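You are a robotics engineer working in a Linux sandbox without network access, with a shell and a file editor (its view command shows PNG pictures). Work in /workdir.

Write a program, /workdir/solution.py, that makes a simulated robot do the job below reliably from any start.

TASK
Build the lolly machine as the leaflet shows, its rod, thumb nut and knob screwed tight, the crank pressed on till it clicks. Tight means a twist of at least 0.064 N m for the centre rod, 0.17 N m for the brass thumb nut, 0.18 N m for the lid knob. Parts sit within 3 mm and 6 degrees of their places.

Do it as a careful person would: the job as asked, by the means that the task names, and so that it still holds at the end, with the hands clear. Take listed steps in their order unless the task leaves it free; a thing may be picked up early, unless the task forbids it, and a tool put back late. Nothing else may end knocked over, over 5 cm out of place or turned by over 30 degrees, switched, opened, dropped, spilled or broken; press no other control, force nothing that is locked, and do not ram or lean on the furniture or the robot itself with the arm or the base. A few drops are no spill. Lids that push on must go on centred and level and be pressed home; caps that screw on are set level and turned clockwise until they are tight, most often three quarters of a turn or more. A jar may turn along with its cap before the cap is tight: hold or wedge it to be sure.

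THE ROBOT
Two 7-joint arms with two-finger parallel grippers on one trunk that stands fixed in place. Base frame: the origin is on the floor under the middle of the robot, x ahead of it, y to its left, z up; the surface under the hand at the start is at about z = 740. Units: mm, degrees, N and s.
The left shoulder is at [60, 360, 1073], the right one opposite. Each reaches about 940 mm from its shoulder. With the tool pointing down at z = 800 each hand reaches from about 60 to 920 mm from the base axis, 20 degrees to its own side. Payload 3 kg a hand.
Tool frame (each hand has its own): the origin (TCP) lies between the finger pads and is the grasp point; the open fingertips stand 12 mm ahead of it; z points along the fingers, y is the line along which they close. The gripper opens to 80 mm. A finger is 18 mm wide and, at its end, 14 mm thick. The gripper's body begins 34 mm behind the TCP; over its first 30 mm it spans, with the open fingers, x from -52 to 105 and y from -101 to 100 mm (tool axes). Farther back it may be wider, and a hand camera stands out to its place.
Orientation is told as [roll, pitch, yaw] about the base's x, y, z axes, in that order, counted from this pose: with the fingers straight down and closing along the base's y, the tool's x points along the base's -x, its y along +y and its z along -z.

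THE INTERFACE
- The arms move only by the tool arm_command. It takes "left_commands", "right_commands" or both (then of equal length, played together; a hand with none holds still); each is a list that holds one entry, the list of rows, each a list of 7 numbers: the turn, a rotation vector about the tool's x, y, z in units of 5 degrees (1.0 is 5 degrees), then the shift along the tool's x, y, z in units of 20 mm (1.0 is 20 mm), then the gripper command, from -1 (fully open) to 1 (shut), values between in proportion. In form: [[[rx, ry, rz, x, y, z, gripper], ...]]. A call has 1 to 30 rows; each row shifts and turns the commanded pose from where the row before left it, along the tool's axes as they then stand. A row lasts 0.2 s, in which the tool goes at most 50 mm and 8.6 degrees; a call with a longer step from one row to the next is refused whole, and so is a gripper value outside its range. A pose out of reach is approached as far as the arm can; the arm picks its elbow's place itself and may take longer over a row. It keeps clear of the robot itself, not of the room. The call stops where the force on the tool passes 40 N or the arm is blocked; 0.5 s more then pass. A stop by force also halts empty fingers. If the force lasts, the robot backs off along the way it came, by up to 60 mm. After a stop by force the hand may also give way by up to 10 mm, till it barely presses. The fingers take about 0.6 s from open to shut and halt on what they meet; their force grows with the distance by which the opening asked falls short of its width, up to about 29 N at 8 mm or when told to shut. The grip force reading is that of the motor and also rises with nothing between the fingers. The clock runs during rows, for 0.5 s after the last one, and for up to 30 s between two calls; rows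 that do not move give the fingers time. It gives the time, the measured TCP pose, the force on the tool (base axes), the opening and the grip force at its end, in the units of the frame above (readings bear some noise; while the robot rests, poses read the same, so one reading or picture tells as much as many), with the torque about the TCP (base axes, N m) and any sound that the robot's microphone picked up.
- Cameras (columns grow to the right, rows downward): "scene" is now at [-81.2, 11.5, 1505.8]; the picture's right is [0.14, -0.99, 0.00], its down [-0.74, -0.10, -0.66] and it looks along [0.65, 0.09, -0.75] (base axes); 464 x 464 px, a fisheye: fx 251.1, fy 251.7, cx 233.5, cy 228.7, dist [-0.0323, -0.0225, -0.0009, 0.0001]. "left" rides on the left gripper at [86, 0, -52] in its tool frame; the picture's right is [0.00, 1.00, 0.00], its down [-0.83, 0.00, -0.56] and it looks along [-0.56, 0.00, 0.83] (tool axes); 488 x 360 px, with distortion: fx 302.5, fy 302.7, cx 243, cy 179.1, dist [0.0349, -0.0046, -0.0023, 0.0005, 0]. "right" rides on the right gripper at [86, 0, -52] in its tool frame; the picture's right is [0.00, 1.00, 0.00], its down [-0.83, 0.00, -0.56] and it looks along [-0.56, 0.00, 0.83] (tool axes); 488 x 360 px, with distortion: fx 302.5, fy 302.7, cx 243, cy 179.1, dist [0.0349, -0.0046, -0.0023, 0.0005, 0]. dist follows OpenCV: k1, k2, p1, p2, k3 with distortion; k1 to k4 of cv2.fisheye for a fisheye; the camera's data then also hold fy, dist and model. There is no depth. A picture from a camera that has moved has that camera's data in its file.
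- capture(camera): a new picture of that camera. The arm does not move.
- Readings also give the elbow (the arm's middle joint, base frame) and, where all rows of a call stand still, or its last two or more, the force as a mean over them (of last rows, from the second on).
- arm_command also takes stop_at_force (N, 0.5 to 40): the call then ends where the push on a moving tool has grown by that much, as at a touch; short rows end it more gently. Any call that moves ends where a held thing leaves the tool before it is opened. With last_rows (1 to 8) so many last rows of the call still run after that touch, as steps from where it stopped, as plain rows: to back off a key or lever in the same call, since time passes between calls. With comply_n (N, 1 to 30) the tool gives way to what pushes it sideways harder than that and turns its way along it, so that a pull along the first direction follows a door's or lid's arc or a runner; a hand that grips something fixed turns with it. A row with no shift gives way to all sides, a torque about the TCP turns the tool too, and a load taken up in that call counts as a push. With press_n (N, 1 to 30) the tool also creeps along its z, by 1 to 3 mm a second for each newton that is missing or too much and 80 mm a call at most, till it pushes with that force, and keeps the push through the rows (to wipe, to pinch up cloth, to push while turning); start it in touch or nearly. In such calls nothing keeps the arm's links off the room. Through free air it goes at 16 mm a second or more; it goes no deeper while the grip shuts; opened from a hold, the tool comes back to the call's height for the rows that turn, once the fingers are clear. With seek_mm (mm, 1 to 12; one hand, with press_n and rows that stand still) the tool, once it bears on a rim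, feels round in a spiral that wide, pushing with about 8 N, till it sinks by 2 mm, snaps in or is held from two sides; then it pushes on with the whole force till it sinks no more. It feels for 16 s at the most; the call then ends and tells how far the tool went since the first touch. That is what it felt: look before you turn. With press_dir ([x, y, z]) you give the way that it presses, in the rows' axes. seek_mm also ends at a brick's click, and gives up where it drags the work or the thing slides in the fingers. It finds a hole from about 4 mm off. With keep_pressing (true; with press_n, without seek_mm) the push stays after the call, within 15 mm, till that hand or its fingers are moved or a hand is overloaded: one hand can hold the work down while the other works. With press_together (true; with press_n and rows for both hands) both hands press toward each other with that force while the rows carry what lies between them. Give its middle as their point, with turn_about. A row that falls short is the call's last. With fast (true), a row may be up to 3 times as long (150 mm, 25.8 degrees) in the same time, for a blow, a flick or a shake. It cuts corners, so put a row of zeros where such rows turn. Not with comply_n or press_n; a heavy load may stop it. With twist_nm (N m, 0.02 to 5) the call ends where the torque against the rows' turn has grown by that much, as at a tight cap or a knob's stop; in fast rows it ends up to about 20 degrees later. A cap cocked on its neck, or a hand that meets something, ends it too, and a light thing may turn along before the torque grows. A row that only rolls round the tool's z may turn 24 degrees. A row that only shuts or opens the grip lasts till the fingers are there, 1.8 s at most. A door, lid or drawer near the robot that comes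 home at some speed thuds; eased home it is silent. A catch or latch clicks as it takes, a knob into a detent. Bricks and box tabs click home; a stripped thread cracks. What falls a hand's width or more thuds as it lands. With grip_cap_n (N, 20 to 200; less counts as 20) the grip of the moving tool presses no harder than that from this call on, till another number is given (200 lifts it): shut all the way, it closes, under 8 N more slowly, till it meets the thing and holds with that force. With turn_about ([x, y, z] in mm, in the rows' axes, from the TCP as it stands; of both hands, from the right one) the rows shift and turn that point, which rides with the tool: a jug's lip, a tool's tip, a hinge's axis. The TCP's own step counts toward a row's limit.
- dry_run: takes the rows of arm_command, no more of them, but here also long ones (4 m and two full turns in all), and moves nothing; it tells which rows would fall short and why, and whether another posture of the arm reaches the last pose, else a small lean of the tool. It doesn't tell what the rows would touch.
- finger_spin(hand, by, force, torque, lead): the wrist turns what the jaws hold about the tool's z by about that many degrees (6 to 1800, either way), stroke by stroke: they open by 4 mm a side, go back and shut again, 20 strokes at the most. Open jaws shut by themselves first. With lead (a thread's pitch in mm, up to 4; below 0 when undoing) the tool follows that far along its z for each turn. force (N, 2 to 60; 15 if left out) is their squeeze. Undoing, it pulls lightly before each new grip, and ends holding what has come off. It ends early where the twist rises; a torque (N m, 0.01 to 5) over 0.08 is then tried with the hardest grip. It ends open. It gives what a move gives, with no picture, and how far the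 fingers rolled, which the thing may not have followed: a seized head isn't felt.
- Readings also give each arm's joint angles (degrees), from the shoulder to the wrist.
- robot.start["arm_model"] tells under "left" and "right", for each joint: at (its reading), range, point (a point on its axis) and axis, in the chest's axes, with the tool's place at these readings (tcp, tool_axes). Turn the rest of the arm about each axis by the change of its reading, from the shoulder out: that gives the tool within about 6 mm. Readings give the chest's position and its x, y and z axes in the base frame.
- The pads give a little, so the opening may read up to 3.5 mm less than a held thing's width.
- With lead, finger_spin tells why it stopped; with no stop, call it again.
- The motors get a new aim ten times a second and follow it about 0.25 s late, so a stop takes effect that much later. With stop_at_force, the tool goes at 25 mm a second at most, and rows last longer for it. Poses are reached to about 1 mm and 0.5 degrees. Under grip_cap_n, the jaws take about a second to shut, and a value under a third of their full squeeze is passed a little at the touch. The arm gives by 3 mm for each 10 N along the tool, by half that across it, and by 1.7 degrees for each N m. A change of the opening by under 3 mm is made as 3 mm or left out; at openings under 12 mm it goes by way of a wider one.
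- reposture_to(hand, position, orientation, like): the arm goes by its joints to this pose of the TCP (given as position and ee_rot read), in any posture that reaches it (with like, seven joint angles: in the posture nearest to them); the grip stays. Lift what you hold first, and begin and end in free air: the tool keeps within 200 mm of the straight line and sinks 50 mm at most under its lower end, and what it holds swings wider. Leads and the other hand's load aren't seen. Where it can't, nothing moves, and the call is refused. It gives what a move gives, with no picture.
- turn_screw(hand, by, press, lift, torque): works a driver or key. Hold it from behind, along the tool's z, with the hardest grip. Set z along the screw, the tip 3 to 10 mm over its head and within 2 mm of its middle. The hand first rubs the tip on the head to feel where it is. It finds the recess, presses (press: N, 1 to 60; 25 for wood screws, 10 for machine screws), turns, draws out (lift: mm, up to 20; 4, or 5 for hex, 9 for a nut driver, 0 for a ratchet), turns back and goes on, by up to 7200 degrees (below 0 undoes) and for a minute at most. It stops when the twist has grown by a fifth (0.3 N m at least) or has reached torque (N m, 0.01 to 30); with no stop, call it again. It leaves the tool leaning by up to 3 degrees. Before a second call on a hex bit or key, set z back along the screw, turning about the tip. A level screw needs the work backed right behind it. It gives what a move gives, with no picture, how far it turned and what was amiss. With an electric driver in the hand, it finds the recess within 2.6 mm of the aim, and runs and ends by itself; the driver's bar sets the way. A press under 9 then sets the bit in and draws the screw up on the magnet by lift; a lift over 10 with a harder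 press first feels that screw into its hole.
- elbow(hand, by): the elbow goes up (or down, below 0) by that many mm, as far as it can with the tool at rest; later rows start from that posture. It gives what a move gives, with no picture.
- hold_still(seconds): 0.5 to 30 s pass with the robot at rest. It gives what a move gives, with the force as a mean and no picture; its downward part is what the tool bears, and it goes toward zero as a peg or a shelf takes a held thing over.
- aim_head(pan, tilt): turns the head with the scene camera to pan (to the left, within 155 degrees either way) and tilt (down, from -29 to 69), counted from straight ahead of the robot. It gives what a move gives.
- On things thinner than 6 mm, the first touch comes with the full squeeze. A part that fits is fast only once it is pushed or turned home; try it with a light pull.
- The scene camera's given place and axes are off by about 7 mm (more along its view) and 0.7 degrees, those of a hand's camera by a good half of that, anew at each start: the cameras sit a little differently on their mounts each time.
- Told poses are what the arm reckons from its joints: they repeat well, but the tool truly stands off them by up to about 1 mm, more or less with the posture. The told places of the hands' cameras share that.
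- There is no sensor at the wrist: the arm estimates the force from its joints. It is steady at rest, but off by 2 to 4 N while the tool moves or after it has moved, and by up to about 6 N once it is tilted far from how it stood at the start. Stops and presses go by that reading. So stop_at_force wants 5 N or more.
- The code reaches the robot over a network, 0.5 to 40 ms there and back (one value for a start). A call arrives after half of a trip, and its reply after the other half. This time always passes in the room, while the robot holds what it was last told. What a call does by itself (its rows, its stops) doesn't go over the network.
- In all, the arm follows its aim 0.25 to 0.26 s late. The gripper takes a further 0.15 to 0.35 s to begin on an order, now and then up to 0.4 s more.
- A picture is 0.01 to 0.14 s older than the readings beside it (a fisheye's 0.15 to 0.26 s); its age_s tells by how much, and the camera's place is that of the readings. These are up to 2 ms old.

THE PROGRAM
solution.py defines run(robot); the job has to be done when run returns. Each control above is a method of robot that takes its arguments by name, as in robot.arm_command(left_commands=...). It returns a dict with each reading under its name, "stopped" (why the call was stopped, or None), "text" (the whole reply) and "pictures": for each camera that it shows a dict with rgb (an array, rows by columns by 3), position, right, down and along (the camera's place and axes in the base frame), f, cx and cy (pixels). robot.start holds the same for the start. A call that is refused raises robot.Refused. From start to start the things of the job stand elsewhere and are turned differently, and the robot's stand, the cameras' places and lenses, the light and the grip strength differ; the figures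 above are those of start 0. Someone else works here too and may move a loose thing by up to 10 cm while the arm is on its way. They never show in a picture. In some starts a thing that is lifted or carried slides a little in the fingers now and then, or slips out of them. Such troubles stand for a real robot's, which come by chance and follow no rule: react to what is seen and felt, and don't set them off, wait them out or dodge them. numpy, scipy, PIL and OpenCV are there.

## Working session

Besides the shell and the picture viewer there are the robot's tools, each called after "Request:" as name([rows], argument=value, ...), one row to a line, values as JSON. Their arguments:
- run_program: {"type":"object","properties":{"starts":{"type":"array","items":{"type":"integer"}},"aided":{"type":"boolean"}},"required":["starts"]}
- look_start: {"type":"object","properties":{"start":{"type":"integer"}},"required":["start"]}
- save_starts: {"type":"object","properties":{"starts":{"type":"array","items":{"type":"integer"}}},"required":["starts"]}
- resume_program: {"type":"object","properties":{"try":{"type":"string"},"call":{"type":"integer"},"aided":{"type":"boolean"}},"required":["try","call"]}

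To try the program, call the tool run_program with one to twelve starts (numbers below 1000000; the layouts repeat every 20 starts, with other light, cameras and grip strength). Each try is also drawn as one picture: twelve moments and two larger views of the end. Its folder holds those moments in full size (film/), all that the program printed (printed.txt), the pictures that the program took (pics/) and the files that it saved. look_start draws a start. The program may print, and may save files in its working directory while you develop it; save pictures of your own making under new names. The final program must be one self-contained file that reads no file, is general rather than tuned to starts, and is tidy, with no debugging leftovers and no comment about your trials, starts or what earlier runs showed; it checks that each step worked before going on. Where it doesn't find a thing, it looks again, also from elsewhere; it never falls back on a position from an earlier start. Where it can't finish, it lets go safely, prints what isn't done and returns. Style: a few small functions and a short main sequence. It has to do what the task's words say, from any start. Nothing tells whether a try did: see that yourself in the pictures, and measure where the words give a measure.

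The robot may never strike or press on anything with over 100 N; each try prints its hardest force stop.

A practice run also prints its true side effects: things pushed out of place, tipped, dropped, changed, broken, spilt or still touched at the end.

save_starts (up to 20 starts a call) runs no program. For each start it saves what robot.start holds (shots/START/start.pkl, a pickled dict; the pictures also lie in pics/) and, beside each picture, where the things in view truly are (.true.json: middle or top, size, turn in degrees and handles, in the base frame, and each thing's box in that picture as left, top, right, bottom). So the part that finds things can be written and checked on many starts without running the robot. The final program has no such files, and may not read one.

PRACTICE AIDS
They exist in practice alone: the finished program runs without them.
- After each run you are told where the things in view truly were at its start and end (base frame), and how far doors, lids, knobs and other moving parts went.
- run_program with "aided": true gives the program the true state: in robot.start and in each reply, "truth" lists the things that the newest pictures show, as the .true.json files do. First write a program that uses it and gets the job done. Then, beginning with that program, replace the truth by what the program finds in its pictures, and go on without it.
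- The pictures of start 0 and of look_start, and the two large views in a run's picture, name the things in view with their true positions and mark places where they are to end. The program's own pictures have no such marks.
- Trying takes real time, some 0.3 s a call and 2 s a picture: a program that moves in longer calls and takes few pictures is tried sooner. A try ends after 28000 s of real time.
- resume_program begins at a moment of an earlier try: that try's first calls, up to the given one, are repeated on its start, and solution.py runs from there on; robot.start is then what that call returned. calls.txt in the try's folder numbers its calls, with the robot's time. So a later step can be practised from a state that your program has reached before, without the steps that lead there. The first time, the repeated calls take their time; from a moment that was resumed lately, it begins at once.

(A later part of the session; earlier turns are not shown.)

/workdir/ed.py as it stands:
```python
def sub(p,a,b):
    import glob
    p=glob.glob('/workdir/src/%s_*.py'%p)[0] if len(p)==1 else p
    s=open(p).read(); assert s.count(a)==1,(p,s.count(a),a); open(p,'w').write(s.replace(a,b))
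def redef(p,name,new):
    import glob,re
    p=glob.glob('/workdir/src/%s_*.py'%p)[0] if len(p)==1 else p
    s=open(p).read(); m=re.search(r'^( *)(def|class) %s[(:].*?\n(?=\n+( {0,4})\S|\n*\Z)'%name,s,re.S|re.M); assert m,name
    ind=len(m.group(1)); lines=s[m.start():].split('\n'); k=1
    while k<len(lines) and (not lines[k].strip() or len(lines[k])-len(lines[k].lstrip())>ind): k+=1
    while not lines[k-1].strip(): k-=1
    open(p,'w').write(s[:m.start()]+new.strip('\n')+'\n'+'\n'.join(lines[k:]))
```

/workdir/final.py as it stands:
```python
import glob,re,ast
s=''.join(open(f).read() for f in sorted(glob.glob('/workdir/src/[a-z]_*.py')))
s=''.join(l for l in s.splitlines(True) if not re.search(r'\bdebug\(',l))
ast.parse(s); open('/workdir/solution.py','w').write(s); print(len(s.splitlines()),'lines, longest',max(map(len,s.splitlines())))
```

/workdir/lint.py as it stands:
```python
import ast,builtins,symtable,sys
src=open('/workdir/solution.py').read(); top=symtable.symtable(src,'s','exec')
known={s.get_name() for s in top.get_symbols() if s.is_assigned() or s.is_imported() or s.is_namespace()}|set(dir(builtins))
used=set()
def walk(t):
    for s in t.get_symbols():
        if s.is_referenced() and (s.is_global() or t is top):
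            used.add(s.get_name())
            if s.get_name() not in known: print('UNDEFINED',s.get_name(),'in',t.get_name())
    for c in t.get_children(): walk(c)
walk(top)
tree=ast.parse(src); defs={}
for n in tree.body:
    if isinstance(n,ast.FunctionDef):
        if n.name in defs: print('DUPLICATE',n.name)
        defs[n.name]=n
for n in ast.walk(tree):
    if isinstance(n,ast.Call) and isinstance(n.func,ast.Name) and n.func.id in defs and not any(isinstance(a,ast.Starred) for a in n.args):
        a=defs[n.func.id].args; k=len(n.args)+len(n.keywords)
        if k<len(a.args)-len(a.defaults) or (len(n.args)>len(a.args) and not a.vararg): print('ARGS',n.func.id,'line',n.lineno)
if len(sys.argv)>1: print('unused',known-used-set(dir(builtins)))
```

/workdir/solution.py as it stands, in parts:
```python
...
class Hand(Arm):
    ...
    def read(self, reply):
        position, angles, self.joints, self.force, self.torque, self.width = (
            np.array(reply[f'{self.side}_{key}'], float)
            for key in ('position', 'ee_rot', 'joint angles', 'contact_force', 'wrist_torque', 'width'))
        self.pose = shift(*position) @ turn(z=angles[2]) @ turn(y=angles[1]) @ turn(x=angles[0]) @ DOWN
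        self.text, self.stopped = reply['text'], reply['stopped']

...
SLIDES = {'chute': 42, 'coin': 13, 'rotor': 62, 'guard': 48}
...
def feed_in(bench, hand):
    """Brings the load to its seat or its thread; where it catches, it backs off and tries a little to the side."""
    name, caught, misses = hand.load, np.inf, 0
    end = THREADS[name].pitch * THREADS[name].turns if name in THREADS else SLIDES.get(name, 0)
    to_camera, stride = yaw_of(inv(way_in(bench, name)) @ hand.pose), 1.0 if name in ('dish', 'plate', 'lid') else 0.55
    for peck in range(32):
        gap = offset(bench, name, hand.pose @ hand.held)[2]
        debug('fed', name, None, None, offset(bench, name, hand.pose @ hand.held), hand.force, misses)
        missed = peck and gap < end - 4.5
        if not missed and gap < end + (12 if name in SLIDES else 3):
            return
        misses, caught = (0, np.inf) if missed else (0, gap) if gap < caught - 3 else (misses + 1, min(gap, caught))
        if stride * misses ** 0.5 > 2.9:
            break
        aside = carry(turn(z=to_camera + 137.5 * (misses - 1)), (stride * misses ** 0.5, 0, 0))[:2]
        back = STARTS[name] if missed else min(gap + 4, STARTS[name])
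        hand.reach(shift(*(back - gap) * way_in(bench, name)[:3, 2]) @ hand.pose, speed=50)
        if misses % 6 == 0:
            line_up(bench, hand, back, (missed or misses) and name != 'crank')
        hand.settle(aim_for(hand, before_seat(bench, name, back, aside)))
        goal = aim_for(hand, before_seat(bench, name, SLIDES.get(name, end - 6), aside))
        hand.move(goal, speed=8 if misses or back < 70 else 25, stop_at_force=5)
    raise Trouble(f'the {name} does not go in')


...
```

```bash
cd /workdir && cat > tmp/e.py <<'E'
exec(open('ed.py').read())
sub('l',"""        if not missed and gap < end + (12 if name in SLIDES else 3):
""","""        if not missed and gap < end + (12 if name in SLIDES else 3 if name in bench.loose else min(3 + misses / 4, 5.5)):
""")
E
python3 tmp/e.py; python3 final.py && python3 lint.py x; grep -n "debug\|pickle\|open(" solution.py; cat src/d_view* | sed -n 1,150p
```

```text
1881 lines, longest 136
unused {'run'}
# ---------------------------------------------------------------- pictures and edge fitting

class View:
    """A hand-camera picture with the camera's pose and the triangles that may hide things in it."""

    def __init__(self, picture, camera, blockers=()):
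        self.rgb = picture['rgb']
        self.image = cv2.GaussianBlur(self.rgb.astype(np.float32), (0, 0), 0.6)
        self.focal = np.array([picture['f'], picture['fy']])
        self.centre = np.array([picture['cx'], picture['cy']])
        self.dist = np.array(picture['dist'], float)
        self.camera, self.blockers = camera, list(blockers)
        self.size = np.array(self.rgb.shape[1::-1])

    def seen_from(self, camera):
        """The same picture in another frame, with nothing in the way."""
        twin = copy.copy(self)
        twin.camera, twin.blockers = camera, []
        return twin

    def behind(self, *blockers):
        """The same picture with more (shape, pose) things in the way."""
        twin = copy.copy(self)
        twin.blockers = [*self.blockers, *blockers]
        return twin

    def lens(self, local):
        """Pixels of points that are given in the camera's frame."""
        x, y = np.moveaxis(np.clip(local[..., :2] / np.maximum(local[..., 2:], 1e-3), -1.5, 1.5), -1, 0)
        k1, k2, p1, p2, k3 = self.dist
        rr = x * x + y * y
        scale = 1 + rr * (k1 + rr * (k2 + rr * k3))
        return np.stack([x * scale + 2 * p1 * x * y + p2 * (rr + 2 * x * x),
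                         y * scale + p1 * (rr + 2 * y * y) + 2 * p2 * x * y], -1) * self.focal + self.centre

    def project(self, points):
        return self.lens(carry(inv(self.camera), points))

    def inside(self, pixels, margin=3):
        return ((pixels > margin) & (pixels < self.size - 1 - margin)).all(-1)

    def sample(self, image, pixels):
        return cv2.remap(image, pixels.astype(np.float32), None, cv2.INTER_LINEAR, borderMode=cv2.BORDER_REPLICATE)

    def colours(self):
        """Each pixel's colour class, judged against the table's own colour."""
        red, green, blue = np.moveaxis(np.log(cv2.GaussianBlur(self.image, (0, 0), 1.0) + 8), -1, 0)
        tones = np.stack([red - green, blue - green, (red + green + blue) / 3])
        tan = (abs(tones[0] - 0.14) < 0.17) & (abs(tones[1] + 0.22) < 0.1)
        red, blue, light = tones - np.median(tones[:, tan | ~tan.any()], 1)[:, None, None]
        return np.select([red > 0.5, blue > 0.45, blue < -0.4, light < -0.75, red - blue > 0.22, blue - red > 0.13],
                         [RED, BLUE, YELLOW, BLACK, WOOD, GREY]).astype(np.uint8)

    def colours_without(self, things):
        """The colour classes on the table top, with the blockers and the given (shape, pose) things blanked out."""
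        top = cv2.morphologyEx((self.colours == BARE).astype(np.uint8), cv2.MORPH_OPEN, np.ones((25, 25)))
        if top.any():
            cv2.fillConvexPoly(top, cv2.convexHull(cv2.findNonZero(top)), 1)
        colours = np.pad(np.where(top, self.colours, UNSEEN)[1:-1, 1:-1], 1, constant_values=UNSEEN)
        for shape, pose in [*self.blockers, *things]:
            local = carry(inv(self.camera) @ pose, np.r_[shape.hull, shape.points])
            if (local[:, 2] > 20).any():
                hull = cv2.convexHull(self.lens(local[local[:, 2] > 20]).astype(np.int32))
                cv2.fillConvexPoly(colours, hull, UNSEEN)
                cv2.polylines(colours, [hull], True, UNSEEN, 12 if shape is FINGER else 5)
        return colours

    def edge_points(self, shape, pose, blockers=(), most=1000):
        """The visible edge points of a shape, with their pixels and normals; all poses are in the camera's frame."""
        points, tangents, lifted = shape.outline(pose)
        pixels = self.lens(carry(pose, points))
        seen = np.flatnonzero(self.inside(pixels))
        seen = seen[~hidden(carry(pose, lifted[seen]), [*blockers, (shape, pose)])]
        if shape.dark:  # its edges show only against something else
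            seen = seen[~hidden(3 * carry(pose, lifted[seen]), [(shape, pose)])]
        seen = seen[::len(seen) // most + 1]
        run = self.lens(carry(pose, points[seen] + 0.1 * tangents[seen])) - pixels[seen]
        return points[seen], pixels[seen], unit(run[:, ::-1] * (1, -1))

    def edge_match(self, shape, pose, trials, blur=2.0):
        """How well the edges match at each trial pose, of many that look much like `pose`; all in the base frame."""
        to_camera = inv(self.camera)
        points, _, normals = self.edge_points(shape, to_camera @ pose, [(s, to_camera @ p) for s, p in self.blockers], 200)
        if not len(points):
            return np.zeros((len(trials), 0))
        local = to_camera @ trials
        pixels = self.lens((points @ local[:, :3, :3].transpose(0, 2, 1) + local[:, None, :3, 3]).astype(np.float32))
        step = np.linalg.norm(self.sample(self.image, pixels + blur * normals)
                              - self.sample(self.image, pixels - blur * normals), axis=2)
        return step / (step + 30) * self.inside(pixels, 0)

    def count(self, shape, pose):
        """How many of a shape's edge points are in sight."""
        return self.edge_match(shape, pose, pose[None]).size

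    def contrast(self, pixels, normals, reach):
        """The strength of the picture's edges at half-pixel steps along each normal."""
        steps = np.arange(-2 * reach - 2, 2 * reach + 3) / 2
        line = pixels[:, None] + steps[:, None] * normals[:, None]
        aside = (normals[:, ::-1] * (1, -1))[:, None]
        profile = sum(self.sample(self.image, line + k * aside) for k in (-1.2, 0, 1.2)) / 3
        return np.linalg.norm(profile[:, 2:] - profile[:, :-2], axis=2), steps[1:-1]

    def nearest_edges(self, pixels, normals, reach):
        """For each point the offset along its normal to the likeliest edge, and a weight from 0 to 1."""
        if not len(pixels):
            return np.zeros(0), np.zeros(0)
        strength, steps = self.contrast(pixels, normals, reach)
        before, here, after = strength[:, :-2], strength[:, 1:-1], strength[:, 2:]
        weight = np.where((here >= before) & (here > after), here ** 2 / (here ** 2 + 7.0 ** 2), 0)
        best = (weight * here ** 0.3 * np.exp(-(steps[1:-1] / reach) ** 2)).argmax(1)
        before, here, after, weight = (v[np.arange(len(best)), best] for v in (before, here, after, weight))
        fraction = np.clip((before - after) / np.minimum(2 * (before - 2 * here + after), -1e-6), -0.5, 0.5)
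        return steps[1:-1][best] + fraction / 2, weight


def adjust(scene, spread, reaches=(5, 3, 2, 2)):
    """Least-squares fit of model edges to pictures.

    scene(parameters) lists (view, shape, pose in the camera's frame); spread is each parameter's prior spread
    about 0. Returns the parameters and, for each entry, how well each of its edge points lies on an edge.
    """
    spread = np.asarray(spread, float)
    values = np.zeros(len(spread))
    for reach in reaches:
        entries = scene(values)
        poses = np.array([[pose for _, _, pose in scene(values + 0.01 * e)] for e in np.eye(len(values))])
        parts = []
        for k, (view, shape, pose) in enumerate(entries):
            blockers = [(s, inv(view.camera) @ p) for s, p in view.blockers]
            blockers += [(s, p) for v, s, p in entries if v is view and p is not pose]
            points, pixels, normals = view.edge_points(shape, pose, blockers)
            local = carry(pose, points)
            gain = np.stack([((view.lens(local + 0.01 * e) - pixels) * normals).sum(1) for e in np.eye(3)], 1)
            lever = gain[:, :, None] * np.c_[points, np.ones(len(points))][:, None]
            slopes = lever.reshape(-1, 12) @ (poses[:, k] - pose)[:, :3].reshape(-1, 12).T * 1e4
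            parts.append((*view.nearest_edges(pixels, normals, reach), slopes))
        offset, weight, slopes = map(np.concatenate, zip(*parts))
        step = np.zeros(len(values))
        for width in np.geomspace(reach / 2, reach / 4, 6):
            weighted = slopes.T * weight / (1 + ((slopes @ step - offset) / width) ** 2) ** 2
            step = np.linalg.solve(weighted @ slopes + np.diag(spread ** -2), weighted @ offset - values / spread ** 2)
        values = values + step
    return values, [w * (abs(s @ step - o) < 0.8) for o, w, s in parts]


def share(hits):
    """The share of edge points that lie on edges, over several pictures."""
    hits = np.concatenate(hits, -1)
```

Request:
run_program(starts=[276,277,278,279,280,281,282,283,284,285,286,291])

```text
start 276: the program ran to its end; ended at 1368 s after 819 calls; force stops 0; side effects: none; picture: runs/055_start276/film.png
truly, at the start (base frame, mm): lolly machine body middle [636.0, -106.0, 798.0], turned 93.0 degrees; catch dish middle [565.0, 58.0, 749.0], turned 53.0 degrees; chute plate middle [626.0, 202.0, 752.0], turned 162.0 degrees; coin mechanism middle [407.0, 157.0, 771.0], turned -77.0 degrees; feed bowl middle [508.0, 394.0, 757.0], turned 85.0 degrees; portion rotor middle [286.0, -28.0, 750.0], turned -33.0 degrees; rotor guard middle [608.0, 332.0, 749.0], turned 95.0 degrees; globe seat middle [383.0, -222.0, 748.0], turned -23.0 degrees; clear globe middle [742.0, -308.0, 790.0], turned -105.0 degrees; globe top plate middle [427.0, -350.0, 749.0], turned -139.0 degrees; domed lid middle [548.0, -250.0, 756.0], turned 158.0 degrees; centre rod middle [435.0, 76.0, 838.0], turned -77.0 degrees; lolly machine leaflet middle [843.0, 173.0, 873.0], turned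 -92.0 degrees; timber parts holder middle [413.0, 169.0, 757.0], turned -77.0 degrees
truly, at the end (base frame, mm): lolly machine body middle [588.0, -94.0, 798.0], turned -120.0 degrees; catch dish middle [537.0, -64.0, 757.0], turned -171.0 degrees; chute plate middle [558.0, -77.0, 780.0], turned -120.0 degrees; coin mechanism middle [556.0, -76.0, 817.0], turned -120.0 degrees; feed bowl middle [610.0, -107.0, 861.0], turned -159.0 degrees; portion rotor middle [611.0, -107.0, 859.0], turned -65.0 degrees; rotor guard middle [611.0, -107.0, 877.0], turned 35.0 degrees; globe seat middle [610.0, -107.0, 881.0], turned 4.0 degrees; clear globe middle [799.0, -328.0, 789.0], turned -104.0 degrees; globe top plate middle [427.0, -350.0, 749.0], turned -139.0 degrees; domed lid middle [548.0, -250.0, 756.0], turned 158.0 degrees; crank handle middle [544.0, -69.0, 811.0], turned -120.0 degrees; centre rod middle [611.0, -107.0, 937.0], turned 91.0 degrees; brass thumb nut middle [483.0, -148.0, 747.0], turned 10.0 degrees; lid knob middle [453.0, -80.0, 751.0], turned -151.0 degrees
Stopped: the globe could not be fitted. Not fitted: globe, plate, nut, lid, knob

start 277: the program ran to its end; ended at 1427 s after 807 calls; force stops 0; side effects: none; picture: runs/055_start277/film.png
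truly, at the start (base frame, mm): lolly machine body middle [668.0, 20.0, 798.0], turned -161.0 degrees; catch dish middle [404.0, 51.0, 749.0], turned -12.0 degrees; chute plate middle [569.0, 368.0, 752.0], turned -74.0 degrees; coin mechanism middle [452.0, 303.0, 771.0], turned -93.0 degrees; feed bowl middle [581.0, 459.0, 757.0], turned 92.0 degrees; portion rotor middle [539.0, 212.0, 750.0], turned 95.0 degrees; rotor guard middle [740.0, 202.0, 749.0], turned 87.0 degrees; globe seat middle [796.0, -163.0, 748.0], turned 165.0 degrees; clear globe middle [660.0, -364.0, 790.0], turned -95.0 degrees; globe top plate middle [354.0, -171.0, 749.0], turned 33.0 degrees; domed lid middle [457.0, -227.0, 756.0], turned 24.0 degrees; centre rod middle [455.0, 218.0, 838.0], turned -93.0 degrees; lid knob middle [531.0, -7.0, 751.0], turned -26.0 degrees; timber parts holder middle [461.0, 313.0, 757.0], turned -93.0 degrees
truly, at the end (base frame, mm): lolly machine body middle [673.0, 19.0, 798.0], turned -162.0 degrees; catch dish middle [655.0, 76.0, 757.0], turned 65.0 degrees; feed bowl middle [681.0, -7.0, 861.0], turned -140.0 degrees; portion rotor middle [681.0, -7.0, 859.0], turned -70.0 degrees; rotor guard middle [681.0, -6.0, 877.0], turned -179.0 degrees; globe seat middle [681.0, -6.0, 881.0], turned 52.0 degrees; clear globe middle [682.0, -6.0, 932.0], turned -32.0 degrees; globe top plate middle [682.0, -6.0, 984.0], turned -95.0 degrees; domed lid middle [682.0, -6.0, 996.0], turned -91.0 degrees; centre rod middle [681.0, -6.0, 937.0], turned 12.0 degrees; brass thumb nut middle [681.0, -6.0, 1000.0], turned -94.0 degrees; lid knob middle [681.0, -6.0, 1023.0], turned 155.0 degrees; timber parts holder middle [461.0, 313.0, 757.0], turned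 -93.0 degrees
The lolly machine is built.

start 278: the program ran to its end; ended at 1407 s after 762 calls; force stops 0; side effects: none; picture: runs/055_start278/film.png
truly, at the start (base frame, mm): lolly machine body middle [589.0, 87.0, 798.0], turned -90.0 degrees; catch dish middle [696.0, 479.0, 749.0], turned -59.0 degrees; chute plate middle [425.0, 155.0, 752.0], turned 14.0 degrees; coin mechanism middle [424.0, 360.0, 771.0], turned -91.0 degrees; feed bowl middle [552.0, 456.0, 757.0], turned 73.0 degrees; portion rotor middle [654.0, 203.0, 750.0], turned -149.0 degrees; rotor guard middle [687.0, 338.0, 749.0], turned -64.0 degrees; globe seat middle [572.0, -47.0, 748.0], turned 118.0 degrees; clear globe middle [709.0, -289.0, 790.0], turned 32.0 degrees; globe top plate middle [427.0, -244.0, 749.0], turned -66.0 degrees; domed lid middle [416.0, -91.0, 756.0], turned -83.0 degrees; crank handle middle [578.0, 253.0, 748.0], turned -145.0 degrees; centre rod middle [431.0, 274.0, 838.0], turned -91.0 degrees; timber parts holder middle [433.0, 369.0, 757.0], turned -91.0 degrees; lolly machine leaflet middle [904.0, 230.0, 873.0], turned -88.0 degrees
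truly, at the end (base frame, mm): lolly machine body middle [595.0, 86.0, 798.0], turned -91.0 degrees; catch dish middle [535.0, 87.0, 757.0], turned 90.0 degrees; coin mechanism middle [559.0, 87.0, 817.0], turned -91.0 degrees; feed bowl middle [621.0, 86.0, 861.0], turned -112.0 degrees; portion rotor middle [622.0, 86.0, 859.0], turned -15.0 degrees; rotor guard middle [622.0, 86.0, 877.0], turned 54.0 degrees; globe seat middle [621.0, 86.0, 881.0], turned 130.0 degrees; clear globe middle [621.0, 86.0, 932.0], turned 92.0 degrees; domed lid middle [621.0, 85.0, 996.0], turned 126.0 degrees; crank handle middle [544.0, 87.0, 811.0], turned -91.0 degrees; centre rod middle [621.0, 86.0, 937.0], turned -106.0 degrees; lid knob middle [621.0, 86.0, 1023.0], turned -121.0 degrees; timber parts holder middle [432.0, 369.0, 757.0], turned -91.0 degrees
The lolly machine is built.

start 279: the program ran to its end; ended at 1913 s after 1117 calls; force stops 0; side effects: none; picture: runs/055_start279/film.png
truly, at the start (base frame, mm): lolly machine body middle [688.0, -52.0, 798.0], turned 85.0 degrees; catch dish middle [559.0, 367.0, 749.0], turned -28.0 degrees; chute plate middle [683.0, 225.0, 752.0], turned 66.0 degrees; coin mechanism middle [376.0, 199.0, 771.0], turned -64.0 degrees; feed bowl middle [375.0, 25.0, 757.0], turned -69.0 degrees; portion rotor middle [611.0, 99.0, 750.0], turned -32.0 degrees; rotor guard middle [507.0, 465.0, 749.0], turned -60.0 degrees; globe seat middle [483.0, -405.0, 748.0], turned -76.0 degrees; clear globe middle [584.0, -291.0, 790.0], turned -169.0 degrees; globe top plate middle [503.0, -73.0, 749.0], turned 76.0 degrees; domed lid middle [710.0, -387.0, 756.0], turned 130.0 degrees; crank handle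 middle [475.0, 45.0, 748.0], turned -103.0 degrees; centre rod middle [420.0, 126.0, 838.0], turned -64.0 degrees; brass thumb nut middle [824.0, -149.0, 747.0], turned 114.0 degrees; lid knob middle [443.0, -236.0, 751.0], turned 124.0 degrees; timber parts holder middle [379.0, 212.0, 757.0], turned -64.0 degrees
truly, at the end (base frame, mm): lolly machine body middle [634.0, -6.0, 798.0], turned -74.0 degrees; catch dish middle [577.0, -22.0, 757.0], turned 89.0 degrees; coin mechanism middle [599.0, -16.0, 817.0], turned -74.0 degrees; feed bowl middle [660.0, 3.0, 861.0], turned -131.0 degrees; portion rotor middle [660.0, 2.0, 859.0], turned 98.0 degrees; rotor guard middle [660.0, 2.0, 877.0], turned -174.0 degrees; globe seat middle [660.0, 3.0, 881.0], turned -49.0 degrees; clear globe middle [660.0, 3.0, 932.0], turned 26.0 degrees; domed lid middle [660.0, 3.0, 996.0], turned -79.0 degrees; crank handle middle [585.0, -20.0, 811.0], turned -74.0 degrees; centre rod middle [660.0, 2.0, 937.0], turned 168.0 degrees; lid knob middle [660.0, 2.0, 1023.0], turned 124.0 degrees
The lolly machine is built.

start 280: the program ran to its end; ended at 1459 s after 844 calls; force stops 0; side effects: none; picture: runs/055_start280/film.png
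truly, at the start (base frame, mm): lolly machine body middle [476.0, 20.0, 798.0], turned -58.0 degrees; catch dish middle [497.0, 468.0, 749.0], turned -68.0 degrees; chute plate middle [622.0, 211.0, 752.0], turned 173.0 degrees; coin mechanism middle [475.0, 291.0, 771.0], turned -92.0 degrees; feed bowl middle [622.0, 395.0, 757.0], turned -34.0 degrees; portion rotor middle [748.0, -17.0, 750.0], turned 176.0 degrees; rotor guard middle [701.0, 242.0, 749.0], turned 65.0 degrees; globe seat middle [387.0, -187.0, 748.0], turned 73.0 degrees; clear globe middle [507.0, -395.0, 790.0], turned 104.0 degrees; globe top plate middle [617.0, -169.0, 749.0], turned -135.0 degrees; domed lid middle [372.0, -322.0, 756.0], turned 22.0 degrees; crank handle middle [641.0, -6.0, 748.0], turned 41.0 degrees; centre rod middle [480.0, 205.0, 838.0], turned -92.0 degrees; brass thumb nut middle [664.0, -86.0, 747.0], turned 147.0 degrees; lid knob middle [543.0, -134.0, 751.0], turned 8.0 degrees; timber parts holder middle [483.0, 300.0, 757.0], turned -92.0 degrees
truly, at the end (base frame, mm): lolly machine body middle [486.0, 25.0, 798.0], turned -31.0 degrees; catch dish middle [455.0, -26.0, 757.0], turned 103.0 degrees; chute plate middle [468.0, -4.0, 780.0], turned -31.0 degrees; coin mechanism middle [467.0, -6.0, 817.0], turned -31.0 degrees; feed bowl middle [500.0, 47.0, 861.0], turned 142.0 degrees; portion rotor middle [500.0, 47.0, 859.0], turned 55.0 degrees; rotor guard middle [499.0, 48.0, 877.0], turned -26.0 degrees; globe seat middle [499.0, 47.0, 881.0], turned 25.0 degrees; clear globe middle [499.0, 47.0, 932.0], turned -123.0 degrees; domed lid middle [500.0, 47.0, 996.0], turned -130.0 degrees; crank handle middle [459.0, -18.0, 811.0], turned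 -31.0 degrees; centre rod middle [500.0, 48.0, 937.0], turned 77.0 degrees; lid knob middle [500.0, 48.0, 1023.0], turned 168.0 degrees
The lolly machine is built.

start 281: the program ran to its end; ended at 1402 s after 775 calls; force stops 0; side effects: none; picture: runs/055_start281/film.png
truly, at the start (base frame, mm): lolly machine body middle [601.0, -7.0, 798.0], turned -88.0 degrees; catch dish middle [432.0, 166.0, 749.0], turned -12.0 degrees; chute plate middle [513.0, 469.0, 752.0], turned -124.0 degrees; coin mechanism middle [496.0, 248.0, 771.0], turned -90.0 degrees; feed bowl middle [680.0, 503.0, 757.0], turned -4.0 degrees; portion rotor middle [640.0, 181.0, 750.0], turned -3.0 degrees; rotor guard middle [732.0, 221.0, 749.0], turned -27.0 degrees; globe seat middle [645.0, -444.0, 748.0], turned 151.0 degrees; clear globe middle [492.0, -156.0, 790.0], turned -135.0 degrees; globe top plate middle [820.0, -109.0, 749.0], turned 73.0 degrees; domed lid middle [743.0, 20.0, 756.0], turned -93.0 degrees; crank handle middle [432.0, 391.0, 748.0], turned -43.0 degrees; centre rod middle [504.0, 163.0, 838.0], turned -90.0 degrees; brass thumb nut middle [620.0, -285.0, 747.0], turned -82.0 degrees; lid knob middle [667.0, -132.0, 751.0], turned 133.0 degrees; timber parts holder middle [504.0, 258.0, 757.0], turned -90.0 degrees
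truly, at the end (base frame, mm): lolly machine body middle [503.0, 42.0, 798.0], turned -74.0 degrees; catch dish middle [446.0, 26.0, 757.0], turned 11.0 degrees; coin mechanism middle [468.0, 32.0, 817.0], turned -74.0 degrees; feed bowl middle [529.0, 49.0, 861.0], turned 129.0 degrees; portion rotor middle [529.0, 49.0, 859.0], turned 178.0 degrees; rotor guard middle [529.0, 49.0, 877.0], turned 3.0 degrees; globe seat middle [530.0, 48.0, 881.0], turned 28.0 degrees; clear globe middle [529.0, 49.0, 932.0], turned 0.0 degrees; globe top plate middle [530.0, 49.0, 984.0], turned -151.0 degrees; domed lid middle [529.0, 49.0, 996.0], turned -62.0 degrees; crank handle middle [454.0, 28.0, 811.0], turned -74.0 degrees; centre rod middle [529.0, 49.0, 937.0], turned -88.0 degrees; brass thumb nut middle [529.0, 49.0, 1000.0], turned 164.0 degrees; lid knob middle [529.0, 49.0, 1023.0], turned 74.0 degrees
The lolly machine is built.

start 282: the program ran to its end; ended at 2771 s after 1972 calls; force stops 1, the hardest at 51 N; side effects: none; picture: runs/055_start282/film.png
truly, at the start (base frame, mm): lolly machine body middle [647.0, -18.0, 798.0], turned -94.0 degrees; catch dish middle [795.0, -144.0, 749.0], turned -37.0 degrees; chute plate middle [447.0, -15.0, 752.0], turned -41.0 degrees; coin mechanism middle [496.0, 169.0, 771.0], turned -89.0 degrees; feed bowl middle [712.0, 156.0, 757.0], turned -131.0 degrees; portion rotor middle [670.0, 299.0, 750.0], turned -35.0 degrees; rotor guard middle [425.0, 176.0, 749.0], turned 2.0 degrees; globe seat middle [589.0, -395.0, 748.0], turned 45.0 degrees; clear globe middle [784.0, -305.0, 790.0], turned -35.0 degrees; globe top plate middle [721.0, -442.0, 749.0], turned 49.0 degrees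; domed lid middle [668.0, -139.0, 756.0], turned 87.0 degrees; crank handle middle [602.0, 342.0, 748.0], turned 103.0 degrees; centre rod middle [506.0, 84.0, 838.0], turned -89.0 degrees; timber parts holder middle [505.0, 179.0, 757.0], turned -89.0 degrees
truly, at the end (base frame, mm): lolly machine body middle [767.0, -11.0, 798.0], turned -121.0 degrees; catch dish middle [716.0, 19.0, 757.0], turned 155.0 degrees; coin mechanism middle [736.0, 7.0, 817.0], turned -121.0 degrees; feed bowl middle [716.0, 179.0, 757.0], turned -142.0 degrees; portion rotor middle [670.0, 299.0, 750.0], turned -35.0 degrees; rotor guard middle [425.0, 176.0, 749.0], turned 2.0 degrees; globe seat middle [589.0, -395.0, 748.0], turned 45.0 degrees; clear globe middle [784.0, -305.0, 790.0], turned -35.0 degrees; globe top plate middle [721.0, -442.0, 749.0], turned 49.0 degrees; domed lid middle [644.0, -167.0, 756.0], turned 85.0 degrees; centre rod middle [790.0, -25.0, 943.0], turned -123.0 degrees
Stopped: the rod could not be fitted. Not fitted: rod, bowl, rotor, guard, seat, globe, plate, nut, lid, knob

start 283: the program ran to its end; ended at 1529 s after 870 calls; force stops 0; side effects: none; picture: runs/055_start283/film.png
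truly, at the start (base frame, mm): lolly machine body middle [754.0, -83.0, 798.0], turned 53.0 degrees; catch dish middle [326.0, 78.0, 749.0], turned -36.0 degrees; chute plate middle [490.0, 416.0, 752.0], turned -93.0 degrees; coin mechanism middle [368.0, 252.0, 771.0], turned -88.0 degrees; feed bowl middle [585.0, 419.0, 757.0], turned 179.0 degrees; portion rotor middle [524.0, 301.0, 750.0], turned 138.0 degrees; rotor guard middle [524.0, 149.0, 749.0], turned -86.0 degrees; globe seat middle [599.0, -164.0, 748.0], turned -81.0 degrees; clear globe middle [534.0, -349.0, 790.0], turned -178.0 degrees; globe top plate middle [693.0, -323.0, 749.0], turned -88.0 degrees; domed lid middle [391.0, -96.0, 756.0], turned -2.0 degrees; crank handle middle [589.0, 136.0, 748.0], turned -105.0 degrees; centre rod middle [380.0, 168.0, 838.0], turned -88.0 degrees; brass thumb nut middle [560.0, 10.0, 747.0], turned 148.0 degrees; lid knob middle [601.0, 74.0, 751.0], turned -29.0 degrees; timber parts holder middle [376.0, 263.0, 757.0], turned -88.0 degrees
truly, at the end (base frame, mm): lolly machine body middle [504.0, -110.0, 798.0], turned -31.0 degrees; catch dish middle [473.0, -161.0, 757.0], turned -80.0 degrees; coin mechanism middle [485.0, -141.0, 817.0], turned -31.0 degrees; feed bowl middle [518.0, -86.0, 861.0], turned -80.0 degrees; portion rotor middle [518.0, -87.0, 859.0], turned -60.0 degrees; rotor guard middle [518.0, -87.0, 877.0], turned 63.0 degrees; globe seat middle [517.0, -86.0, 881.0], turned 24.0 degrees; clear globe middle [517.0, -87.0, 932.0], turned 151.0 degrees; domed lid middle [517.0, -88.0, 996.0], turned -108.0 degrees; crank handle middle [477.0, -154.0, 811.0], turned -31.0 degrees; centre rod middle [518.0, -87.0, 937.0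], turned -118.0 degrees; lid knob middle [518.0, -87.0, 1023.0], turned 16.0 degrees
The lolly machine is built.

start 284: the program ran to its end; ended at 1436 s after 832 calls; force stops 0; side effects: none; picture: runs/055_start284/film.png
truly, at the start (base frame, mm): lolly machine body middle [701.0, -252.0, 798.0], turned -101.0 degrees; catch dish middle [706.0, -11.0, 749.0], turned 85.0 degrees; chute plate middle [578.0, 168.0, 752.0], turned -159.0 degrees; coin mechanism middle [461.0, 114.0, 771.0], turned -90.0 degrees; feed bowl middle [689.0, 105.0, 757.0], turned 52.0 degrees; portion rotor middle [695.0, -96.0, 750.0], turned -165.0 degrees; rotor guard middle [814.0, 124.0, 749.0], turned 86.0 degrees; globe seat middle [446.0, -280.0, 748.0], turned -50.0 degrees; clear globe middle [584.0, -509.0, 790.0], turned -80.0 degrees; globe top plate middle [498.0, -143.0, 749.0], turned 154.0 degrees; domed lid middle [818.0, -403.0, 756.0], turned -84.0 degrees; crank handle middle [575.0, -70.0, 748.0], turned 54.0 degrees; centre rod middle [469.0, 29.0, 838.0], turned -90.0 degrees; brass thumb nut middle [483.0, -509.0, 747.0], turned -171.0 degrees; lid knob middle [591.0, -344.0, 751.0], turned 6.0 degrees; timber parts holder middle [469.0, 124.0, 757.0], turned -90.0 degrees
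truly, at the end (base frame, mm): lolly machine body middle [600.0, -227.0, 798.0], turned -122.0 degrees; catch dish middle [550.0, -195.0, 757.0], turned -179.0 degrees; coin mechanism middle [569.0, -208.0, 817.0], turned -122.0 degrees; feed bowl middle [623.0, -242.0, 861.0], turned -117.0 degrees; portion rotor middle [623.0, -241.0, 859.0], turned 162.0 degrees; rotor guard middle [623.0, -241.0, 877.0], turned 53.0 degrees; globe seat middle [622.0, -242.0, 881.0], turned -55.0 degrees; clear globe middle [622.0, -242.0, 932.0], turned 83.0 degrees; domed lid middle [623.0, -241.0, 996.0], turned -27.0 degrees; centre rod middle [623.0, -241.0, 937.0], turned -123.0 degrees; brass thumb nut middle [623.0, -241.0, 1000.0], turned -128.0 degrees; lid knob middle [623.0, -241.0, 1023.0], turned 173.0 degrees
The lolly machine is built.

start 285: the program ran to its end; ended at 1409 s after 826 calls; force stops 0; side effects: none; picture: runs/055_start285/film.png
truly, at the start (base frame, mm): lolly machine body middle [599.0, -26.0, 798.0], turned -43.0 degrees; catch dish middle [549.0, -174.0, 749.0], turned -84.0 degrees; chute plate middle [443.0, 9.0, 752.0], turned 88.0 degrees; coin mechanism middle [418.0, 185.0, 771.0], turned -97.0 degrees; feed bowl middle [587.0, 370.0, 757.0], turned 168.0 degrees; portion rotor middle [742.0, 255.0, 750.0], turned -21.0 degrees; rotor guard middle [555.0, 207.0, 749.0], turned -109.0 degrees; globe seat middle [415.0, -95.0, 748.0], turned -53.0 degrees; clear globe middle [554.0, -363.0, 790.0], turned 8.0 degrees; globe top plate middle [466.0, -213.0, 749.0], turned 136.0 degrees; domed lid middle [763.0, -192.0, 756.0], turned -47.0 degrees; crank handle middle [639.0, 130.0, 748.0], turned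 -147.0 degrees; centre rod middle [416.0, 99.0, 838.0], turned -97.0 degrees; brass thumb nut middle [622.0, -206.0, 747.0], turned -12.0 degrees; lid knob middle [676.0, -229.0, 751.0], turned 36.0 degrees; timber parts holder middle [428.0, 194.0, 757.0], turned -97.0 degrees
truly, at the end (base frame, mm): lolly machine body middle [636.0, -48.0, 798.0], turned -45.0 degrees; catch dish middle [594.0, -89.0, 757.0], turned 109.0 degrees; coin mechanism middle [610.0, -73.0, 817.0], turned -45.0 degrees; feed bowl middle [655.0, -29.0, 861.0], turned -44.0 degrees; portion rotor middle [655.0, -29.0, 859.0], turned -37.0 degrees; rotor guard middle [655.0, -29.0, 877.0], turned 55.0 degrees; globe seat middle [655.0, -29.0, 881.0], turned -35.0 degrees; clear globe middle [654.0, -30.0, 932.0], turned 142.0 degrees; globe top plate middle [655.0, -29.0, 984.0], turned -29.0 degrees; domed lid middle [654.0, -29.0, 996.0], turned -139.0 degrees; crank handle middle [599.0, -83.0, 811.0], turned -45.0 degrees; centre rod middle [655.0, -29.0, 937.0], turned 66.0 degrees; brass thumb nut middle [655.0, -29.0, 1000.0], turned -15.0 degrees; lid knob middle [655.0, -29.0, 1023.0], turned 178.0 degrees
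The lolly machine is built.

start 286: the program ran to its end; ended at 1763 s after 966 calls; force stops 0; side effects: none; picture: runs/055_start286/film.png
truly, at the start (base frame, mm): lolly machine body middle [661.0, -79.0, 798.0], turned -99.0 degrees; catch dish middle [389.0, -102.0, 749.0], turned 44.0 degrees; chute plate middle [322.0, -3.0, 752.0], turned 23.0 degrees; coin mechanism middle [357.0, 221.0, 771.0], turned -86.0 degrees; feed bowl middle [483.0, 158.0, 757.0], turned -63.0 degrees; portion rotor middle [602.0, 157.0, 750.0], turned -152.0 degrees; rotor guard middle [472.0, -18.0, 749.0], turned 29.0 degrees; globe seat middle [500.0, -124.0, 748.0], turned -180.0 degrees; clear globe middle [538.0, -422.0, 790.0], turned 121.0 degrees; globe top plate middle [508.0, -235.0, 749.0], turned -171.0 degrees; domed lid middle [613.0, -223.0, 756.0], turned -2.0 degrees; crank handle middle [377.0, 56.0, 748.0], turned -180.0 degrees; centre rod middle [371.0, 136.0, 838.0], turned -86.0 degrees; brass thumb nut middle [398.0, 4.0, 747.0], turned -85.0 degrees; lid knob middle [306.0, -293.0, 751.0], turned 174.0 degrees; timber parts holder middle [365.0, 231.0, 757.0], turned -86.0 degrees
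truly, at the end (base frame, mm): lolly machine body middle [617.0, -33.0, 798.0], turned -122.0 degrees; catch dish middle [566.0, -1.0, 757.0], turned -107.0 degrees; coin mechanism middle [586.0, -13.0, 817.0], turned -122.0 degrees; feed bowl middle [639.0, -47.0, 861.0], turned 68.0 degrees; globe seat middle [639.0, -47.0, 881.0], turned -149.0 degrees; clear globe middle [638.0, -47.0, 932.0], turned -102.0 degrees; domed lid middle [638.0, -47.0, 996.0], turned 146.0 degrees; crank handle middle [574.0, -5.0, 811.0], turned -122.0 degrees; centre rod middle [639.0, -47.0, 937.0], turned 43.0 degrees; lid knob middle [639.0, -47.0, 1023.0], turned 111.0 degrees
The lolly machine is built.

start 291: the program ran to its end; ended at 1659 s after 941 calls; force stops 0; side effects: none; picture: runs/055_start291/film.png
truly, at the start (base frame, mm): lolly machine body middle [698.0, 364.0, 798.0], turned 151.0 degrees; catch dish middle [498.0, 113.0, 749.0], turned -43.0 degrees; chute plate middle [568.0, 297.0, 752.0], turned -98.0 degrees; coin mechanism middle [488.0, 294.0, 771.0], turned -95.0 degrees; feed bowl middle [700.0, 134.0, 757.0], turned 13.0 degrees; portion rotor middle [758.0, -109.0, 750.0], turned -163.0 degrees; rotor guard middle [419.0, 286.0, 749.0], turned -80.0 degrees; globe seat middle [658.0, -72.0, 748.0], turned 112.0 degrees; clear globe middle [814.0, -254.0, 790.0], turned 109.0 degrees; globe top plate middle [548.0, -193.0, 749.0], turned 116.0 degrees; domed lid middle [665.0, -230.0, 756.0], turned -49.0 degrees; crank handle middle [462.0, -21.0, 748.0], turned 158.0 degrees; centre rod middle [489.0, 208.0, 838.0], turned -95.0 degrees; brass thumb nut middle [679.0, 12.0, 747.0], turned 37.0 degrees;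 lid knob middle [386.0, -158.0, 751.0], turned 8.0 degrees; timber parts holder middle [497.0, 303.0, 757.0], turned -95.0 degrees
truly, at the end (base frame, mm): lolly machine body middle [598.0, 158.0, 798.0], turned -15.0 degrees; catch dish middle [583.0, 101.0, 757.0], turned 19.0 degrees; coin mechanism middle [589.0, 124.0, 817.0], turned -15.0 degrees; feed bowl middle [604.0, 185.0, 861.0], turned -108.0 degrees; portion rotor middle [604.0, 185.0, 859.0], turned 152.0 degrees; rotor guard middle [604.0, 184.0, 877.0], turned -109.0 degrees; globe seat middle [605.0, 185.0, 881.0], turned 157.0 degrees; clear globe middle [604.0, 184.0, 932.0], turned 153.0 degrees; domed lid middle [605.0, 185.0, 996.0], turned -139.0 degrees; crank handle middle [585.0, 109.0, 811.0], turned -15.0 degrees; centre rod middle [605.0, 185.0, 937.0], turned -88.0 degrees; lid knob middle [605.0, 185.0, 1023.0], turned 27.0 degrees
The lolly machine is built.
```

```bash
cd /workdir && cp solution.py old/solution_055.py && rm -rf old/src_055 && cp -r src old/src_055 && ls && ls runs | tail -14 && wc -l src/* && ls runs/055_start276 runs/055_start282 && cat runs/055_start276/printed.txt runs/055_start282/printed.txt
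```

```text
__pycache__
ba0.py
build.sh
dbgs.py
dev
dimfit.py
ed.py
ev
final.py
geo.py
groups.py
layouts.py
lg
lint.py
lr
meas.py
mk.py
off.py
old
p2
pics
runs
scene.py
shots
show.py
sm
solution.py
src
start0
sv.py
tmp
tools.py
054_start274
054_start275
055_start276
055_start277
055_start278
055_start279
055_start280
055_start281
055_start282
055_start283
055_start284
055_start285
055_start286
055_start291
   95 src/a_head.py
  120 src/b_shape.py
  113 src/c_parts.py
  177 src/d_view.py
   87 src/e_arm.py
  119 src/f_hand.py
  159 src/g_bench.py
  168 src/h_locate.py
  149 src/i_find.py
  250 src/j_plan.py
  129 src/k_handle.py
  317 src/l_build.py
   23 src/z_main.py
 1906 total
runs/055_start276:
calls.txt
film
film.png
pics
printed.txt
solution.py

runs/055_start282:
calls.txt
film
film.png
pics
printed.txt
solution.py
Stopped: the globe could not be fitted. Not fitted: globe, plate, nut, lid, knob
Stopped: the rod could not be fitted. Not fitted: rod, bowl, rotor, guard, seat, globe, plate, nut, lid, knob
```

View /workdir/runs/055_start276/film.png

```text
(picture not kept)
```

View /workdir/runs/055_start282/film.png

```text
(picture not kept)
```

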